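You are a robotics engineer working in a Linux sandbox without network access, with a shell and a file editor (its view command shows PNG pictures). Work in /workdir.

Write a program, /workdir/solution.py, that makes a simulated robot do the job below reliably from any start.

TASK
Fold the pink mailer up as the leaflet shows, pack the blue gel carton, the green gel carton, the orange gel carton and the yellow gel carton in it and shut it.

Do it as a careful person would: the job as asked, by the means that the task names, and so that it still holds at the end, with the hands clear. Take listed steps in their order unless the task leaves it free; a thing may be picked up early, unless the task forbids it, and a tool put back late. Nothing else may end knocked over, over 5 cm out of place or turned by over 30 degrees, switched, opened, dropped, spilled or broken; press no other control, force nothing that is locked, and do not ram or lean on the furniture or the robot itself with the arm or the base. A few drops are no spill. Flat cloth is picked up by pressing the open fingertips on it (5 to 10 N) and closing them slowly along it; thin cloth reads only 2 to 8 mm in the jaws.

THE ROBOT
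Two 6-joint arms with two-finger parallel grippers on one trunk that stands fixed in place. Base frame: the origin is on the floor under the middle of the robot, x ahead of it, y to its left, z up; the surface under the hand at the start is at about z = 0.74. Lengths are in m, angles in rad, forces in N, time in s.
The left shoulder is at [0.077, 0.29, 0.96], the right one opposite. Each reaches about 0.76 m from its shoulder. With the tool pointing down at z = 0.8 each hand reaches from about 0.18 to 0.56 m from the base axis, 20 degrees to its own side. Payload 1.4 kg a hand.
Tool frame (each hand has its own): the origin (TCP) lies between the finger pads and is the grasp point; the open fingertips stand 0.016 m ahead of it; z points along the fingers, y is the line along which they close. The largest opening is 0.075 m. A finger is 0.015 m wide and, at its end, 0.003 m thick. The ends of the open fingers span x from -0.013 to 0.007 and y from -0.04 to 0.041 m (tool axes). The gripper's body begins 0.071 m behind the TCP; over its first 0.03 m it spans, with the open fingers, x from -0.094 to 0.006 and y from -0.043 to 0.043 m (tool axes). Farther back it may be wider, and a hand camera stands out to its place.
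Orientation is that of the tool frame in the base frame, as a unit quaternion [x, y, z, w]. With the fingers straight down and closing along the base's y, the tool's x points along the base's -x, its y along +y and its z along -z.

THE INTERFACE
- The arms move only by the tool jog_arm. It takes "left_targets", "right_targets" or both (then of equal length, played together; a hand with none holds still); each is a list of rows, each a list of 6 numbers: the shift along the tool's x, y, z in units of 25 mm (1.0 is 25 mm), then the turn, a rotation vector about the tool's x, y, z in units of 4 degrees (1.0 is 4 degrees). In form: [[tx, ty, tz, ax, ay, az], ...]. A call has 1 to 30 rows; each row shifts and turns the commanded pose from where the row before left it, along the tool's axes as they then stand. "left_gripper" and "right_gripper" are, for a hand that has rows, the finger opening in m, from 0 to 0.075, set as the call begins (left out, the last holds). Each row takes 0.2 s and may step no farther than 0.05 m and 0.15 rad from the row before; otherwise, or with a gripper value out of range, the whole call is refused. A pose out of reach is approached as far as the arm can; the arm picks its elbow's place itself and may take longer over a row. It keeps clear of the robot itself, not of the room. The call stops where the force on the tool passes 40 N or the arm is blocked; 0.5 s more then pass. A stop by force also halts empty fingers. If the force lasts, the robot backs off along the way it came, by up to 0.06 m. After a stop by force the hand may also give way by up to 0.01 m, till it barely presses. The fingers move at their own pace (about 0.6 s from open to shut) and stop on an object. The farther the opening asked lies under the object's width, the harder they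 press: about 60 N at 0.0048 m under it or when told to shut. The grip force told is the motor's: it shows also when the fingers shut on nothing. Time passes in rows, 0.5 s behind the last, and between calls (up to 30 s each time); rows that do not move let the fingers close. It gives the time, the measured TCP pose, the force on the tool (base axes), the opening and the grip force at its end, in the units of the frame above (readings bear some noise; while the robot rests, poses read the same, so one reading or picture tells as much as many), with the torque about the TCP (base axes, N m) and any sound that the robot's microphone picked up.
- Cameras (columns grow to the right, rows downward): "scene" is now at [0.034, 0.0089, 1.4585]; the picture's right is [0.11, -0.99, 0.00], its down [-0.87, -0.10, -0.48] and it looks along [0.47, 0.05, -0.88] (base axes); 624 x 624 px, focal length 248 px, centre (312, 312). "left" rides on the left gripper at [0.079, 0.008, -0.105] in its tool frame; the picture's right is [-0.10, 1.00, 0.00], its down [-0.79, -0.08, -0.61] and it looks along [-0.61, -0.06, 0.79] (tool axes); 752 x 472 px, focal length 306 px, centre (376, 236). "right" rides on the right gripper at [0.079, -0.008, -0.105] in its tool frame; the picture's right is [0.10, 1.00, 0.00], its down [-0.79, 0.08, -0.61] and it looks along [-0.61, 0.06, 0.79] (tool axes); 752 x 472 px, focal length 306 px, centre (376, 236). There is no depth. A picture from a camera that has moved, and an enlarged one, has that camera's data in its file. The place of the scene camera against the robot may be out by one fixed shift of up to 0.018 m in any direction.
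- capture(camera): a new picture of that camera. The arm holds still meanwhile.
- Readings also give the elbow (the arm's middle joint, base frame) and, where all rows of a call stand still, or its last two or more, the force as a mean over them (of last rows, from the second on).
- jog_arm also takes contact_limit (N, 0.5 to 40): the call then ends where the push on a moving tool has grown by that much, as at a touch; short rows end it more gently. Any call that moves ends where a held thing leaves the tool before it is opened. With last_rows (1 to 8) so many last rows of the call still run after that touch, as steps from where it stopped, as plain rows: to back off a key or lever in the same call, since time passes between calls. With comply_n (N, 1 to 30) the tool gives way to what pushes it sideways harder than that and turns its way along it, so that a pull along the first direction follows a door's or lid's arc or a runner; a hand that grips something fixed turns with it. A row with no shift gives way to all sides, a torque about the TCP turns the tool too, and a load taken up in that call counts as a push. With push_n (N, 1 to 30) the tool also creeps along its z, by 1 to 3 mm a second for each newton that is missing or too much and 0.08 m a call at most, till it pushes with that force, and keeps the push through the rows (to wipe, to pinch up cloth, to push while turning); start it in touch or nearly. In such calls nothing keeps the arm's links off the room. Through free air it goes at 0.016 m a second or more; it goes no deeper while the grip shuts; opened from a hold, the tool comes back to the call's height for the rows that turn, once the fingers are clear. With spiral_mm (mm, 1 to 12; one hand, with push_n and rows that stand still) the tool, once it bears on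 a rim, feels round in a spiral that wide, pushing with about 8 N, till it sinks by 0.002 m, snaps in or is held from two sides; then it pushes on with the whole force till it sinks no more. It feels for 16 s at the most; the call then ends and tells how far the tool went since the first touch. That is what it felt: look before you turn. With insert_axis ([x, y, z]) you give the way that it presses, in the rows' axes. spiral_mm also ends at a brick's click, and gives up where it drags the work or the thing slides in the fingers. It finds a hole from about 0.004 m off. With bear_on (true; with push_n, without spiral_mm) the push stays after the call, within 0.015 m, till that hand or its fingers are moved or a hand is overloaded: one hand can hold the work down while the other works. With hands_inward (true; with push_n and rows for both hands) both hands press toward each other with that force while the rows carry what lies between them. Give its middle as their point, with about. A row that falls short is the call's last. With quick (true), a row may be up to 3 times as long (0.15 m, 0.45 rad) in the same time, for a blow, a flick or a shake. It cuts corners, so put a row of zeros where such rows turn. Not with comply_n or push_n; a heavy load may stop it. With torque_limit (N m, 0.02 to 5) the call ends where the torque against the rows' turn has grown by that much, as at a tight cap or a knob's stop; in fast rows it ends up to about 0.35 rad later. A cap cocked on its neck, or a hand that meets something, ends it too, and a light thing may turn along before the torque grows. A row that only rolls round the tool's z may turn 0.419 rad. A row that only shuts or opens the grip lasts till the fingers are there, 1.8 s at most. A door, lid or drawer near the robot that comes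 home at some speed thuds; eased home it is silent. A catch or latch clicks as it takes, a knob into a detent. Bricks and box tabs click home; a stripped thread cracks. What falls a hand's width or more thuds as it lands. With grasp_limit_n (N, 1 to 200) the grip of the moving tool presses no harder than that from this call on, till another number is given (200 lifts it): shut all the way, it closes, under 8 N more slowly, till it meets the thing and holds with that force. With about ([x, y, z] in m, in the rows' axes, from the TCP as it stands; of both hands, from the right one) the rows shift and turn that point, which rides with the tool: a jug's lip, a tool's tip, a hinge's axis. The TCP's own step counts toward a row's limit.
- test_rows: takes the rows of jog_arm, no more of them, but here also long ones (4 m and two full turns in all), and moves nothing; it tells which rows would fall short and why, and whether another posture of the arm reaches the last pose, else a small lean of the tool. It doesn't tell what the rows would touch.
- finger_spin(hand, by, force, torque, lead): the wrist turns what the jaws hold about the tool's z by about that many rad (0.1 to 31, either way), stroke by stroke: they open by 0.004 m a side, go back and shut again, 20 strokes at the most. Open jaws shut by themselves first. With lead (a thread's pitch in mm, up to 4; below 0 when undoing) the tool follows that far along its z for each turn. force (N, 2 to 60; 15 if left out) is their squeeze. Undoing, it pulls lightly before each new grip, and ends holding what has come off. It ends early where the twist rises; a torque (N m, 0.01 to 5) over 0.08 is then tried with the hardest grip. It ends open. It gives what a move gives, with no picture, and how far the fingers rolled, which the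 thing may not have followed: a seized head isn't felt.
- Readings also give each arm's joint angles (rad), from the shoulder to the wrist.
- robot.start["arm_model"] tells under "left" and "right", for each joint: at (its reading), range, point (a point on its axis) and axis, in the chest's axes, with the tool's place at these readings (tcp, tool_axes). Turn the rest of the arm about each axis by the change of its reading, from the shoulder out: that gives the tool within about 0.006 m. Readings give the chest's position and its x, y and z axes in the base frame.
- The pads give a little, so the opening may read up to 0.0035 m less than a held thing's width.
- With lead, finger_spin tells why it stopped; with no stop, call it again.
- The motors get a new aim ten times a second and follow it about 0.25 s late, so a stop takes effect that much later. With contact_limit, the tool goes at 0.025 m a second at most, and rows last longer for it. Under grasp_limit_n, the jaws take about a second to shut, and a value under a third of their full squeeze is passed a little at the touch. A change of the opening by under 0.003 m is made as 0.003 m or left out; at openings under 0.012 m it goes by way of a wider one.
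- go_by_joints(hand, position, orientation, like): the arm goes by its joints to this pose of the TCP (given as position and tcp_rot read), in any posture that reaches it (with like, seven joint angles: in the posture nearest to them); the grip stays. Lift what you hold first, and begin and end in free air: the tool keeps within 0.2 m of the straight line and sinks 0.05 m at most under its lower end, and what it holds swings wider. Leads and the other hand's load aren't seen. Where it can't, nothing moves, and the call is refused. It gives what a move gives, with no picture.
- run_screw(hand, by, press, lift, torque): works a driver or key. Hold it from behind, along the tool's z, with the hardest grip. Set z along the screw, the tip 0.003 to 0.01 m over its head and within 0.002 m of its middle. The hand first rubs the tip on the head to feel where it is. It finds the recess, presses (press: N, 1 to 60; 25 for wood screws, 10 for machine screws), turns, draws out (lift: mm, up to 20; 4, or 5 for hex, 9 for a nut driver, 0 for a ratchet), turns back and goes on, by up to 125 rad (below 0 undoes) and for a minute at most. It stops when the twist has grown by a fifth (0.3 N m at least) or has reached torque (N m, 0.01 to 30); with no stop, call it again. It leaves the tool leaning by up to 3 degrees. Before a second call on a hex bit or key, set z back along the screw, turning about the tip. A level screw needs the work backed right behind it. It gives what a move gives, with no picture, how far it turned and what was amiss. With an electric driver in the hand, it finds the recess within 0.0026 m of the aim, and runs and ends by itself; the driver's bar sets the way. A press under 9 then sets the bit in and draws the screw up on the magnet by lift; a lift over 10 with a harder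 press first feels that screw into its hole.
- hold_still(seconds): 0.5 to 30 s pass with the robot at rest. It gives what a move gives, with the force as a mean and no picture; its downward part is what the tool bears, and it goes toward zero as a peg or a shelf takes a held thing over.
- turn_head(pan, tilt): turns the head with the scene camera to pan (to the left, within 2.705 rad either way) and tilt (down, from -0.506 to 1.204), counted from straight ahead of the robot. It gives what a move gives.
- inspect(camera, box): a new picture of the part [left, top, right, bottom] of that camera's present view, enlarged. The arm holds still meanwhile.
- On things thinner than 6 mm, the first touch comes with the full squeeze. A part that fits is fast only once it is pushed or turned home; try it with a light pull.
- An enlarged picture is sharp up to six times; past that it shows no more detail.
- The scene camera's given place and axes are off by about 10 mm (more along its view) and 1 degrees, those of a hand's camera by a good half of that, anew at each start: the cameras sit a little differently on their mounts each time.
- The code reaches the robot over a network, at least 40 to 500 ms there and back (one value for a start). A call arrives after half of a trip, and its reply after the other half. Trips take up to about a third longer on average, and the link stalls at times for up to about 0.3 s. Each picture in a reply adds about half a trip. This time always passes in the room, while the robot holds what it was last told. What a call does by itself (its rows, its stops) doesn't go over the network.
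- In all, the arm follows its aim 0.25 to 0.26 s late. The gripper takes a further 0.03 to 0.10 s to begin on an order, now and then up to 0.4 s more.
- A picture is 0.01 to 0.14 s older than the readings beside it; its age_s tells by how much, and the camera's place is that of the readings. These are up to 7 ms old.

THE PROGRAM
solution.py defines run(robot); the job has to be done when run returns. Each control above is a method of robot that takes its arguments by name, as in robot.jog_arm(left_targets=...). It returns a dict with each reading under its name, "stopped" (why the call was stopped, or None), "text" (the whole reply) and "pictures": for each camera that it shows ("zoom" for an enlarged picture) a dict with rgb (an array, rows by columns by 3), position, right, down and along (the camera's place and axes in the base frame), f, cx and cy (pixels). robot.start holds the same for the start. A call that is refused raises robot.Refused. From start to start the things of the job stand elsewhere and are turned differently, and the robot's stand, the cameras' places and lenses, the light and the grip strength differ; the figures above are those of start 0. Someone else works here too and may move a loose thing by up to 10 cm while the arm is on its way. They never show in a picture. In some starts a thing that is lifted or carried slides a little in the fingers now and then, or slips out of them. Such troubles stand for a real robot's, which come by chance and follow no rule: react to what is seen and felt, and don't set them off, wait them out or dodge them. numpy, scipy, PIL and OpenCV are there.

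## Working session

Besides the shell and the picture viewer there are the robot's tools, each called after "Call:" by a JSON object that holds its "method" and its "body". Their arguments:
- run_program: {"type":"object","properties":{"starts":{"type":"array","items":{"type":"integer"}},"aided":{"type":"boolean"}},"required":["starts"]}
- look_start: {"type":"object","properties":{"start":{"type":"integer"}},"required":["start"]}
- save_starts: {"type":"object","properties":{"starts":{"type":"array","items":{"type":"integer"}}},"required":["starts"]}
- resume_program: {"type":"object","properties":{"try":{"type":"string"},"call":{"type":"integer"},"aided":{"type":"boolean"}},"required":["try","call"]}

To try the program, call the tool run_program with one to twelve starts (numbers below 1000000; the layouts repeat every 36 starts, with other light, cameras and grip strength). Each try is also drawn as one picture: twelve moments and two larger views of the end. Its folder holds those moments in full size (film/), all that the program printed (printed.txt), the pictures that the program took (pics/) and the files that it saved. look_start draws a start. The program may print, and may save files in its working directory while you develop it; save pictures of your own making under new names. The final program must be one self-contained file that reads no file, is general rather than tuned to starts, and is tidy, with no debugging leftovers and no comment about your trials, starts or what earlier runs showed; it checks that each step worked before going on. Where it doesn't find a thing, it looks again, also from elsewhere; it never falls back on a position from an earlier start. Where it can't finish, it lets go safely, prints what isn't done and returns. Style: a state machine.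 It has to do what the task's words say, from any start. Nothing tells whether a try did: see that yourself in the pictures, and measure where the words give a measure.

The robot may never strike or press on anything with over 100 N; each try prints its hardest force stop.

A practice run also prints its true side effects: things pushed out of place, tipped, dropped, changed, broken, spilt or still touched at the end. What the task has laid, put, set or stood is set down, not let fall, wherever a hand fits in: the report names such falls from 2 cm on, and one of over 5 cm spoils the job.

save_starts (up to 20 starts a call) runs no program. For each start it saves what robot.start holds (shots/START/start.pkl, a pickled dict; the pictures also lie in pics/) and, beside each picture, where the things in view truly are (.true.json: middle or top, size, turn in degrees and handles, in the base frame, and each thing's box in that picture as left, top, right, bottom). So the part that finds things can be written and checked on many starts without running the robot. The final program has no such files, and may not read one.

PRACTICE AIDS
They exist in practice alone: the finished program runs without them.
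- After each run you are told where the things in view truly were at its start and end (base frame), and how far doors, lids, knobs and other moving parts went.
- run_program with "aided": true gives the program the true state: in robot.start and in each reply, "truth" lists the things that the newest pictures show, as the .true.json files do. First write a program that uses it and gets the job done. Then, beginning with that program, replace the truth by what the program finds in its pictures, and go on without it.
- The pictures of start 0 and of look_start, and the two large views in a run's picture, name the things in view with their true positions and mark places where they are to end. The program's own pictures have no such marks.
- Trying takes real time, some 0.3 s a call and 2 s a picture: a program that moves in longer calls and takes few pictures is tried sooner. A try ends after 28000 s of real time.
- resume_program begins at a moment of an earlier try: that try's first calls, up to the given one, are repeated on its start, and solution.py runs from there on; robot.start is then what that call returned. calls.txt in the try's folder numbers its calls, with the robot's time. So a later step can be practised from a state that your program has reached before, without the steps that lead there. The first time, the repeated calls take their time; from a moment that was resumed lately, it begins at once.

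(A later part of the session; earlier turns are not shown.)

```bash
cd /workdir && cat src/00_head.py src/10_kin.py src/20_card.py src/30_world.py src/35_tracks.py
```

```text
"""Fold the pink mailer, pack the four gel cartons and shut it.

Lengths are in mm and angles in rad, unless a name or comment says otherwise.
"""
import contextlib
import copy
import re
from collections import Counter, namedtuple

import cv2
import numpy as np
from scipy.ndimage import gaussian_filter1d, map_coordinates, minimum_filter1d
from scipy.optimize import least_squares
from scipy.spatial.transform import Rotation

DEG = np.pi / 180
TABLE = 740.0
UP = np.array([0.0, 0.0, 1.0])


class Trouble(Exception):
    """A step could not be planned or did not work."""


class Impasse(Trouble):
    """There is no use in trying again."""


def turn(vector):
    """Rotation matrices of rotation vectors."""
    vector = np.asarray(vector, float)
    return Rotation.from_rotvec(vector.reshape(-1, 3)).as_matrix().reshape(vector.shape + (3,))


def turn_vector(matrix):
    """Rotation vectors of rotation matrices."""
    return Rotation.from_matrix(matrix.reshape(-1, 3, 3)).as_rotvec().reshape(matrix.shape[:-1])


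def about(axis, angle):
    """Rotation matrices about the x (0), y (1) or z (2) axis."""
    angle = np.asarray(angle, float)
    i, j = (axis + 1) % 3, (axis + 2) % 3
    matrix = np.zeros(angle.shape + (3, 3))
    matrix[..., axis, axis] = 1
    matrix[..., i, i] = matrix[..., j, j] = np.cos(angle)
    matrix[..., j, i] = np.sin(angle)
    matrix[..., i, j] = -np.sin(angle)
    return matrix


def unit(vector):
    vector = np.asarray(vector, float)
    return vector / (np.linalg.norm(vector, axis=-1, keepdims=True) + 1e-12)


def tool_axes(z, x):
    """Tool orientation with the fingers along z and the x axis as near to x as can be."""
    z, x = unit(z), np.asarray(x, float)
    x = unit(x - z * (x * z).sum(-1, keepdims=True))
    return np.stack([x, np.cross(z, x), np.broadcast_to(z, x.shape)], -1)


def apply(matrix, vector):
    return np.einsum('...ij,...j->...i', matrix, vector)
# ---------------------------------------------------------------- arm kinematics

UPPER_ARM, FOREARM, WRIST_LINK, SHOULDER_OUT, ELBOW_ZERO = 264.0, 252.2, 73.7, 20.0, 0.2402
WRIST_TO_TCP = np.array([44.0, 0.0, 166.6])
JOINT_LOW = np.array([-2.5, -1.536, 0.42, -1.536, -1.536, -2.059])
JOINT_HIGH = np.array([2.5, 2.059, 3.054, 1.536, 1.536, 2.059])
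STIFFNESS = np.array([80.0, 80.0, 80.0, 10.0, 10.0, 10.0]) * 1000
TIP = np.array([0.0, 0.0, 16.0])


def arm_base(side):
    return np.array([60.0, 300.0 * side, 960.0])


def arm_chain(q, side):
    """Shoulder, elbow, the two wrist joints, the TCP and the tool axes at joint angles q."""
    swing, shoulder, elbow, bend, yaw, roll = np.moveaxis(np.asarray(q, float), -1, 0)
    pitch = shoulder + elbow + bend
    out = np.stack([np.cos(swing), np.sin(swing), 0 * swing], -1)
    points = [arm_base(side) + SHOULDER_OUT * out]
    for length, angle in ((UPPER_ARM, shoulder), (FOREARM, shoulder + elbow - ELBOW_ZERO), (WRIST_LINK, pitch)):
        points.append(points[-1] + length * (np.sin(angle)[..., None] * out + np.cos(angle)[..., None] * UP))
    axes = about(2, swing) @ about(1, pitch) @ about(0, -yaw) @ about(2, roll)
    return points, points[-1] + axes @ WRIST_TO_TCP, axes


def tool_pose(q, side):
    return arm_chain(q, side)[1:]


def joints_for(tcp, axes, side):
    """Joint angles that give a tool pose; nan where it is out of reach."""
    wrist = tcp - axes @ WRIST_TO_TCP - arm_base(side)
    swing = np.arctan2(wrist[..., 1], wrist[..., 0])
    local = about(2, -swing) @ axes
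    pitch = np.arctan2(local[..., 0, 2], local[..., 2, 2]) % (2 * np.pi)
    yaw = np.arcsin(np.clip(local[..., 1, 2], -1, 1))
    roll = np.arctan2(local[..., 1, 0], local[..., 1, 1])
    out = np.hypot(wrist[..., 0], wrist[..., 1]) - SHOULDER_OUT - WRIST_LINK * np.sin(pitch)
    up = wrist[..., 2] - WRIST_LINK * np.cos(pitch)
    cosine = (out ** 2 + up ** 2 - UPPER_ARM ** 2 - FOREARM ** 2) / (2 * UPPER_ARM * FOREARM)
    fold = np.where(abs(cosine) <= 1, np.arccos(np.clip(cosine, -1, 1)), np.nan)
    shoulder = np.arctan2(out, up) - np.arctan2(FOREARM * np.sin(fold), UPPER_ARM + FOREARM * np.cos(fold))
    elbow = fold + ELBOW_ZERO
    return np.stack([swing, shoulder, elbow, pitch - shoulder - elbow, yaw, roll], -1)


def spot_rates(q, side, spot):
    """How a spot of the tool moves with each joint (one row for each joint)."""
    tcp, axes = tool_pose(q[..., None, :] + 1e-5 * np.eye(7, 6), side)
    places = tcp + apply(axes, spot)
    return (places[..., :6, :] - places[..., 6:, :]) / 1e-5


def joint_room(q):
    """How far the nearest joint is from its end; negative where q is not feasible."""
    return np.nan_to_num(np.minimum(q - JOINT_LOW, JOINT_HIGH - q).min(-1), nan=-1.0)


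def gravity_load(q):
    """Rough torque (N m) that the arm's weight puts on each joint."""
    def energy(angles):
        (_, elbow, bend, wrist), _, axes = arm_chain(angles, 1)
        hand = wrist + axes @ np.array([8.0, 0.0, 75.0])
        return 9.81e-3 * (1.15 * elbow + 0.5 * bend + 0.8 * wrist + 0.7 * hand)[..., 2]
    q = np.asarray(q, float)[..., None, :]
    step = 1e-4 * np.eye(6)
    return (energy(q + step) - energy(q - step)) / 2e-4
# ---------------------------------------------------------------- the mailer
# Its own frame: u to the right, v from the front wall toward the lid, w up from the middle of the board.

BOARD = 2.8
HALF_DEPTH, HALF_WIDTH, WALL = 66.5, 108.3, 63.0
EAR_AT, WING_AT, LID_AT, TUCK_AT, LID_DEPTH = 105.0, 96.6, 129.5, 258.5, 129.0
EAR_SHAPE = [(105, 69.8), (163.5, 69.8), (167.2, 73.3), (167.2, 111.8), (142.2, 125.1), (105, 127.8)]
WING_SHAPE = [(96.6, 131.8), (106.1, 133.8), (115.5, 138.9), (124.8, 147.3), (134.1, 158.4), (143.3, 174.2),
              (150.6, 187.2), (150.6, 233.5), (96.6, 251.9)]
TUCK_SHAPE = [(92.4, 258.5), (92.4, 293), (90, 303.5), (83, 311.5), (71, 315)]
SIDES = {1: 'right', -1: 'left'}


class Panel:
    """A rigid part of the blank: its outline when flat and the crease that joins it to its parent."""

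    def __init__(self, parent, hinge, outward, outline):
        self.parent = parent
        self.hinge = np.array([*hinge, 0.0])
        self.outward = np.array([*outward, 0.0])
        self.axis = np.cross(self.outward, UP)
        outline = np.array(outline, float)
        edges = np.roll(outline, -1, 0) - outline
        if (outline[:, 0] * edges[:, 1] - outline[:, 1] * edges[:, 0]).sum() < 0:
            outline = outline[::-1]
            edges = np.roll(outline, -1, 0) - outline
        self.outline = np.c_[outline, np.zeros(len(outline))]
        self.normals = unit(np.c_[edges[:, 1], -edges[:, 0], np.zeros(len(outline))])
        self.offsets = (self.normals * self.outline).sum(1)
        self.middle = self.outline.mean(0)
        self.radius = np.linalg.norm(self.outline - self.middle, axis=1).max()


def make_panels():
    def rectangle(u0, u1, v0, v1):
        return [(u0, v0), (u1, v0), (u1, v1), (u0, v1)]

    panels = {
        'base': Panel(None, (0, 0), (0, 1), rectangle(-HALF_WIDTH, HALF_WIDTH, -HALF_DEPTH, HALF_DEPTH)),
        'front': Panel('base', (0, -HALF_DEPTH), (0, -1), rectangle(-EAR_AT, EAR_AT, -LID_AT, -HALF_DEPTH)),
        'back': Panel('base', (0, HALF_DEPTH), (0, 1), rectangle(-EAR_AT, EAR_AT, HALF_DEPTH, LID_AT)),
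        'lid': Panel('back', (0, LID_AT), (0, 1), rectangle(-WING_AT, WING_AT, LID_AT, TUCK_AT)),
        'tuck': Panel('lid', (0, TUCK_AT), (0, 1), TUCK_SHAPE + [(-u, v) for u, v in TUCK_SHAPE[::-1]])}
    for side, name in SIDES.items():
        for part, parent, at, shape in (
                ('front ear', 'front', EAR_AT, [(u, -v) for u, v in EAR_SHAPE]),
                ('back ear', 'back', EAR_AT, EAR_SHAPE),
                ('outer', 'base', HALF_WIDTH, rectangle(HALF_WIDTH, 171.3, -68, 68)),
                ('top', name + ' outer', 171.3, rectangle(171.3, 178.1, -64.4, 64.4)),
                ('inner', name + ' top', 178.1, [(178.1, -64.3), (238.9, -60.8), (238.9, 60.8), (178.1, 64.3)]),
                ('wing', 'lid', WING_AT, WING_SHAPE)):
            panels[f'{name} {part}'] = Panel(parent, (side * at, 0), (side, 0), [(side * u, v) for u, v in shape])
    return panels


PANELS = make_panels()


class Mailer:
    """Where the mailer lies and how far each crease is folded."""

    def __init__(self, place, axes, angles=None):
        self.place, self.axes = np.array(place, float), axes
        self.angles = {**dict.fromkeys(PANELS, 0.0), **(angles or {})}
        self.frames = {'base': (self.place, axes)}
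        for name, panel in PANELS.items():
            if panel.parent:
                origin, parent_axes = self.frames[panel.parent]
                own_axes = parent_axes @ about(int(panel.axis[0] == 0), panel.axis.sum() * self.angles[name])
                self.frames[name] = origin + (parent_axes - own_axes) @ panel.hinge, own_axes

    @classmethod
    def lying(cls, x, y, heading, angles=None):
        return cls((x, y, TABLE + BOARD / 2), about(2, heading), angles)

    @property
    def heading(self):
        return np.arctan2(self.axes[1, 0], self.axes[0, 0])

    def folded(self, angles):
        return Mailer(self.place, self.axes, {**self.angles, **angles})

    def point(self, name, flat):
        """Where points of a panel, given as on the flat blank, are now."""
        origin, axes = self.frames[name]
        return origin + np.asarray(flat, float) @ axes.T

    def way(self, name, flat):
        return np.asarray(flat, float) @ self.frames[name][1].T

    def distance(self, name, points):
        """Distance of points from a panel's surface."""
        panel, (origin, axes) = PANELS[name], self.frames[name]
        normals = np.vstack([panel.normals, UP]) @ axes.T
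        offsets = np.append(panel.offsets, 0) + normals @ origin
        values = normals.astype(points.dtype) @ points.T - offsets[:, None].astype(points.dtype)
        return np.hypot(np.maximum(values[:-1].max(0), 0), values[-1]) - BOARD / 2
# ---------------------------------------------------------------- room for the arms
# An arm is a set of balls; the fingers, which have to work close to the card, get many small ones.

WANTED_ROOM, LEAST_ROOM = 12.0, 5.0


def finger_balls():
    balls = []
    for z, thickness, count in ((14.5, 3, 3), (11, 3.5, 3), (7, 4.3, 3), (2, 5, 4), (-4, 6.2, 4), (-11, 7.7, 4),
                                (-19, 9.8, 4), (-28, 12.5, 4), (-39, 16, 4), (-52, 21, 4), (-63, 22, 4)):
        back = max(-7 - 1.04 * (16 - z), -92)
        for x in np.linspace(7 - thickness / 2, back + thickness / 2 + 1.5, count):
            balls.append((x, thickness / 2, z, thickness / 2))
    return np.array(balls)


FINE_FINGER = finger_balls()
ROUGH_FINGER = np.array([(0, 2, 10, 8), (-8, 3, -8, 15), (-10, 7, -36, 19), (-42, 7, -36, 17), (-10, 11, -60, 19),
                         (-45, 11, -60, 19), (-76, 11, -60, 17)], float)
PALM = np.array([(x, y, -86, 16) for x in (-78, -55, -32, -10) for y in (-28, 0, 28)]
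                + [(-44, 0, -114, 31), (-44, 0, -140, 31), (-44, 0, -168, 37), (86, 0, -118, 23)]
                + [(x, 0, -126, 12) for x in (0, 20, 40, 60)], float)
# The link, how far along it, how far above it, and the radius.
LINKS = np.array([(0, 0.35, 0, 45), (0, 0.6, 0, 45), (0, 0.82, 0, 48), (1, 0.0, 0, 55), (1, 0.0, 55, 50), (1, 0.25, 30, 55),
                  (1, 0.45, 25, 40), (1, 0.62, 15, 38), (1, 0.8, 8, 36), (2, 0.0, 0, 40), (2, 0.5, 0, 38),
                  (2, 0.1, 35, 38), (2, 0.5, 62, 37), (2, 1.0, 48, 33), (2, 1.0, 72, 37)])


def hand_balls(gap, finger=ROUGH_FINGER):
    """The hand's balls in the tool frame (x, y, z, radius), the fingers' first."""
    finger = finger + (0, gap / 2, 0, 0)
    return np.vstack([finger, finger * (1, -1, 1, 1), PALM])


def placed(balls, tcp, axes):
    middles = tcp[..., None, :] + balls[:, :3] @ np.swapaxes(axes, -1, -2)
    return np.concatenate([middles, np.broadcast_to(balls[:, 3:], middles.shape[:-1] + (1,))], -1).astype('f4')


def link_balls(joints):
    joints, link = np.stack(joints, -2), LINKS[:, 0].astype(int)
    spans = np.diff(joints, axis=-2)
    above = unit(np.cross(spans, np.cross(spans[..., :1, :], spans[..., 1:2, :])))
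    middles = joints[..., link, :] + LINKS[:, 1:2] * spans[..., link, :] + LINKS[:, 2:3] * above[..., link, :]
    return np.concatenate([middles, np.broadcast_to(LINKS[:, 3:], middles.shape[:-1] + (1,))], -1).astype('f4')


def arm_balls(q, side, gap):
    joints, tcp, axes = arm_chain(q, side)
    return np.concatenate([placed(hand_balls(gap), tcp, axes), link_balls(joints)], -2)


def card_room(mailer, balls, wanted, names=PANELS):
    """Free distance of each ball from the named panels and the table, exact up to the wanted one."""
    points, radii = np.ascontiguousarray(balls[..., :3]).reshape(-1, 3), balls[..., 3].ravel()
    result = points[:, 2] - TABLE
    for name in names:
        origin, axes = mailer.frames[name]
        near = np.flatnonzero(abs(points @ axes[:, 2].astype('f4') - np.float32(origin @ axes[:, 2]))
                              < radii + (wanted + BOARD))
        if len(near):
            result[near] = np.minimum(result[near], mailer.distance(name, points[near]))
    return (result - radii).reshape(balls.shape[:-1])


def hand_room(mailer, tcp, axes, gap, wanted, touch=False, held=()):
    """Least free distance of the hand from the card and the table; the fingers may meet the held panels.

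    With touch, the distance of a finger's part counts the more, the nearer that part is to the tip.
    """
    balls = hand_balls(gap, FINE_FINGER)
    fingers = 2 * len(FINE_FINGER)
    room = card_room(mailer, placed(balls[fingers:], tcp, axes), wanted).min(-1)
    free = room > 0
    finger_room = card_room(mailer, placed(balls[:fingers], tcp[free], axes[free]), wanted, PANELS.keys() - set(held))
    if touch:
        share = np.clip((np.linalg.norm(balls[:fingers, ::2] - TIP[::2], axis=1) - 8) / 75, 0, 1)
        least, enough = -1.3 + share * (LEAST_ROOM + 1.3), -0.8 + share * (WANTED_ROOM + 0.8)
        finger_room = LEAST_ROOM + (finger_room - least) * (WANTED_ROOM - LEAST_ROOM) / (enough - least)
    room[free] = np.minimum(room[free], finger_room.min(-1))
    return np.minimum(room, wanted)


def ball_room(balls, others, wanted):
    """Free distance of each ball from a set of other balls, exact up to the wanted one."""
    flat = balls.reshape(-1, 4)
    low, high = (others[:, :3] - others[:, 3:]).min(0), (others[:, :3] + others[:, 3:]).max(0)
    near = np.flatnonzero(np.maximum(low - flat[:, :3], flat[:, :3] - high).max(1) < flat[:, 3] + wanted)
    result = np.full(len(flat), 1e3, 'f4')
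    centre = others[0, :3]
    far = others[:, :3] - centre
    for part in np.array_split(near, 1 + len(near) * len(others) // 1000000):
        own = flat[part, :3] - centre
        squares = (own ** 2).sum(1)[:, None] + (far ** 2).sum(1) - 2 * own @ far.T
        result[part] = (np.sqrt(np.maximum(squares, 0)) - others[:, 3]).min(1, initial=1e3) - flat[part, 3]
    return result.reshape(balls.shape[:-1])


class Block:
    """An upright box that the arms keep away from."""

    def __init__(self, middle, size, heading=0.0):
        self.middle, self.half = np.array(middle, 'f4'), np.array(size, 'f4') / 2
        self.heading, self.axes = heading, about(2, heading).astype('f4')

    def room(self, balls):
        beyond = abs((balls[..., :3] - self.middle) @ self.axes) - self.half
        outside = np.maximum(beyond, 0)
        return np.sqrt(np.einsum('...i,...i', outside, outside)) - balls[..., 3]


TRUNK = [Block((30, 0, 820), (270, 860, 160)), Block((0, 0, 1200), (90, 90, 700)),
         Block((60, 300, 940), (110, 110, 140)), Block((60, -300, 940), (110, 110, 140))]
ARM_GAP = 14.0


def trunk_room(balls):
    return np.min([block.room(balls).min(-1) for block in TRUNK], axis=0)


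class Scene:
    """All that one arm has to keep clear of."""

    def __init__(self, mailer, table, other=None, load=None):
        self.mailer, self.table, self.other, self.load = mailer, table, other, load

    def outer_room(self, q, side, gap, wanted):
        """Least free distance from all but the card and the table's top."""
        balls = arm_balls(q, side, gap)
        room = np.minimum(trunk_room(balls[:, :-len(LINKS)]), self.table.room(balls).min(1))
        if self.other is not None:
            room = np.minimum(room, ball_room(balls, self.other, wanted + ARM_GAP).min(1) - ARM_GAP)
        return room

    def room(self, q, side, gap, wanted):
        """Least free distance of the arm and its load in each posture of q, up to the wanted one."""
        joints, tcp, axes = arm_chain(q, side)
        rest = link_balls(joints)
        room = np.minimum(self.outer_room(q, side, gap, wanted), hand_room(self.mailer, tcp, axes, gap, wanted))
        if self.load is not None:
            load = placed(self.load, tcp, axes)
            rest = np.concatenate([rest, load], 1)
            room = np.min([room, trunk_room(load), self.table.room(load).min(1)], axis=0)
        return np.minimum(room, card_room(self.mailer, rest, wanted).min(1))


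JOINT_REACH = np.array([450.0, 500.0, 400.0, 260.0, 190.0, 90.0])


def joint_line(a, b, step=8.0):
    """Postures from a (left out) to b, so close that no part of the arm moves much over step between two."""
    count = int(np.linalg.norm((b - a) * JOINT_REACH) / step) + 1
    return a + (b - a) * np.arange(1, count + 1)[:, None] / count


def find_path(scene, side, gap, start, goal, room=20.0):
    """Corner postures of a free path between two postures (two trees grown toward each other, then shortened)."""
    ends = np.array([start, goal])
    end_room = scene.room(ends, side, gap, room)

    def free_part(a, b):
        line = joint_line(a, b)
        away = np.linalg.norm((line[:, None] - ends) * JOINT_REACH, axis=-1)
        needed = np.minimum(end_room - 1.5 + 0.1 * away, room - 0.01).min(1)
        blocked = np.flatnonzero(scene.room(line, side, gap, room) < needed)
        return (line, True) if not len(blocked) else (line[:blocked[0]], False)

    def trace(tree, index):
        return [] if index < 0 else trace(tree, tree[1][index]) + [tree[0][index]]

    def grow(tree, target, limit):
        spans = np.linalg.norm((np.array(tree[0]) - target) * JOINT_REACH, axis=1)
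        near = int(spans.argmin())
        share = min(1.0, limit / max(spans[near], 1e-6))
        line, whole = free_part(tree[0][near], tree[0][near] + share * (target - tree[0][near]))
        if len(line):
            tree[0].append(line[-1] if whole else line[len(line) // 2])
            tree[1].append(near)
        return len(line) > 0, whole and share == 1.0

    if free_part(start, goal)[1]:
        return [start, goal]
    random = np.random.default_rng(0)
    trees = ([start], [-1]), ([goal], [-1])
    for attempt in range(3000):
        tree, other = trees[attempt % 2], trees[1 - attempt % 2]
        centre = start + random.random() * (goal - start) if random.random() < 0.6 else tree[0][0]
        spread = random.choice([40, 100, 250]) / np.maximum(JOINT_REACH, 200)
        target = np.clip(centre + spread * random.normal(size=6), JOINT_LOW + 0.03, JOINT_HIGH - 0.03)
        if grow(tree, target, 150)[0] and grow(other, tree[0][-1], 1e9)[1]:
            break
    else:
        raise Trouble('no free path for the arm')
    path = trace(trees[0], len(trees[0][0]) - 1) + trace(trees[1], len(trees[1][0]) - 1)[-2::-1]
    for _ in range(40):
        if len(path) < 3:
            break
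        i, j = sorted(random.choice(len(path) - 1, 2, replace=False))
        a, b = (path[k] + random.random() * (path[k + 1] - path[k]) for k in (i, j))
        if free_part(a, b)[1]:
            path = path[:i + 1] + [a, b] + path[j + 1:]
    return path
# ---------------------------------------------------------------- tracks
# A track is a row of stations in the mailer's frame. Each station offers the same number of tool poses (ways); the
# planner picks one way for each station, changing between neighbouring ways only.

WANTED_JOINT_ROOM, LEAST_JOINT_ROOM, MOST_STRAIN = 0.3, 0.07, 0.16


def tool_grid():
    """Orientations of a tool that points down or aslant, and for each its neighbours."""
    ways = []
    for tilt in np.arange(0, 73, 12) * DEG:
        for heading in np.linspace(0, 2 * np.pi, max(1, round(28 * np.sin(tilt))), endpoint=False):
            lean = turn(tilt * np.array([np.cos(heading), np.sin(heading), 0]))
            ways.append(lean @ about(2, np.arange(20) * np.pi / 10) @ about(1, np.pi))
    ways = np.concatenate(ways)
    quaternions = Rotation.from_matrix(ways).as_quat().astype('f4')
    nearness = abs(quaternions @ quaternions.T)
    neighbours = np.argsort(-nearness, axis=1)[:, :13]
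    apart = 2 * np.arccos(np.minimum(np.take_along_axis(nearness, neighbours, 1), 1))
    return ways, neighbours, 3 * apart ** 2


GRID, GRID_NEIGHBOURS, GRID_STEP_COST = tool_grid()


def at_origin(angles):
    return Mailer.lying(0, 0, 0, angles)


def shortfall(value, wanted, least):
    """0 from the wanted value up, 1 at the least one and infinite below it."""
    return np.where(value >= least, (np.maximum(wanted - value, 0) / (wanted - least)) ** 2, np.inf)


class Station:
    """Tool poses to choose from, the mailer's shape meanwhile and the force that the fingertips are to exert."""

    def __init__(self, mailer, tips, axes, gap=0.0, touch=True, held=(), force=None, cost=0.0, spot=TIP):
        self.mailer, self.gap, self.touch, self.force = mailer, gap, touch, force
        self.axes, self.spot = axes, np.broadcast_to(spot, (len(axes), 3))
        self.tcp = tips - axes @ TIP
        self.cost = cost + np.zeros(len(axes))
        self.allow_for([mailer], held)

    def allow_for(self, shapes, held=()):
        """Add what it costs that the hand comes near the card in any of some shapes."""
        ways = np.flatnonzero(np.isfinite(self.cost))
        room = [hand_room(shape, self.tcp[ways], self.axes[ways], self.gap, WANTED_ROOM, self.touch, held) for shape in shapes]
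        self.cost[ways] += shortfall(np.min(room, axis=0), WANTED_ROOM, LEAST_ROOM)


class Plan:
    """One arm's way along a track."""

    def __init__(self, track, side, ways, q, cost):
        self.track, self.side, self.ways, self.q, self.cost = track, side, ways, q, cost

    def balls(self):
        return np.concatenate([arm_balls(q, self.side, station.gap) for q, station in zip(self.q, self.track.stations)])


class Track:
    def __init__(self, stations, neighbours=None, step_cost=None, **facts):
        count = len(stations[0].tcp)
        self.stations, self.facts = stations, facts
        self.neighbours = np.arange(count)[:, None] if neighbours is None else neighbours
        self.step_cost = np.zeros(self.neighbours.shape) if step_cost is None else step_cost
        self.cost = self.pruned(np.array([station.cost for station in stations]))

    def pruned(self, cost):
        """The costs, with the ways ruled out that no chain through all stations uses."""
        for order in (range(len(cost)), range(len(cost) - 1, -1, -1)):
            for before, now in zip(order, order[1:]):
                cost[now][np.isinf(cost[before][self.neighbours]).all(1)] = np.inf
        return cost

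    def solve(self, mailer, side, table, other=None):
        """The cheapest plan for one arm with the mailer where it lies (or, from a list, at each station), or None."""
        cost, postures = self.cost.copy(), np.zeros(self.cost.shape + (6,))
        mailers = mailer if isinstance(mailer, list) else [mailer] * len(cost)
        for k, (station, mailer) in enumerate(zip(self.stations, mailers)):
            ways = np.flatnonzero(np.isfinite(cost[k] + (cost[k - 1][self.neighbours].min(1) if k else 0)))
            postures[k, ways] = joints_for(station.tcp[ways] @ mailer.axes.T + mailer.place * (1, 1, 0),
                                           mailer.axes @ station.axes[ways], side)
            cost[k] += shortfall(joint_room(postures[k]), WANTED_JOINT_ROOM, LEAST_JOINT_ROOM)
            if np.isinf(cost[k]).all():
                return None
        cost = self.pruned(cost)
        checked = np.zeros(cost.shape, bool)
        for breadth in (0.3, 1.0, 3.0, np.inf):
            through, ways = self.cheapest(cost)
            if ways is None or checked[np.arange(len(ways)), ways].all():
                break
            for k, station in enumerate(self.stations):
                new = np.flatnonzero(~checked[k] & (through[k] < through[k].min() + breadth))
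                if len(new):
                    cost[k, new] += self.arm_cost(station, new, Scene(mailers[k], table, other), side, postures[k, new])
                    checked[k, new] = True
        through, ways = self.cheapest(cost)
        if ways is None:
            return None
        return Plan(self, side, ways, postures[np.arange(len(ways)), ways], through[0].min() / len(ways))

    @staticmethod
    def arm_cost(station, ways, scene, side, q):
        """What it costs that the arm comes near things, that a push comes near its limits or the table's edge."""
        shape = scene.mailer.folded(station.mailer.angles)
        room = np.minimum(scene.outer_room(q, side, station.gap, WANTED_ROOM),
                          card_room(shape, link_balls(arm_chain(q, side)[0]), WANTED_ROOM).min(1))
        cost = shortfall(room, WANTED_ROOM, LEAST_ROOM)
        if station.force is not None:
            command = q + spot_rates(q, side, station.spot[ways, None]) @ (shape.axes @ station.force) / STIFFNESS
            cost += shortfall(joint_room(command), 0.1, 0.04) + shortfall(-abs(command - q).max(1), -0.07, -MOST_STRAIN)
            cost += shortfall(trunk_room(placed(hand_balls(station.gap), *tool_pose(command, side))), WANTED_ROOM, LEAST_ROOM)
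            if station.force[2] < -4:
                tcp, axes = tool_pose(q, side)
                tips = tcp + apply(axes, TIP + np.outer([-0.5, 0.5], (0, station.gap, 0))[:, None])
                spots = np.where(tips[..., 2:] < TABLE + 10, tips, tcp + apply(axes, station.spot[ways]))
                cost += shortfall(scene.table.support(spots).min(0), 25.0, 6.0)
        return cost

    def cheapest(self, cost):
        """The cost of the best chain through each way of each station, and the best chain."""
        ahead, behind = cost.copy(), cost.copy()
        for k in range(1, len(cost)):
            behind[k] += (behind[k - 1][self.neighbours] + self.step_cost).min(1)
            ahead[-1 - k] += (ahead[-k][self.neighbours] + self.step_cost).min(1)
        if np.isinf(ahead[0]).all():
            return None, None
        ways = [ahead[0].argmin()]
        for k in range(1, len(cost)):
            near = self.neighbours[ways[-1]]
            ways.append(near[(ahead[k][near] + self.step_cost[ways[-1]]).argmin()])
        return ahead + behind - np.where(np.isinf(cost), 0, cost), np.array(ways)


def solve_pair(work, hold, mailer, side, table):
    """Plans for a working arm and for the other arm, which holds the mailer down; None if they don't fit together."""
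    first, holder = work.solve(mailer, side, table), hold.solve(mailer, -side, table)
    if not (first and holder):
        return None
    pairs = [(first, hold.solve(mailer, -side, table, first.balls()))]
    if not pairs[0][1] or pairs[0][1].cost > holder.cost + 0.3:
        pairs.append((work.solve(mailer, side, table, holder.balls()), holder))
    return min((pair for pair in pairs if all(pair)), key=lambda pair: pair[0].cost + pair[1].cost, default=None)
```

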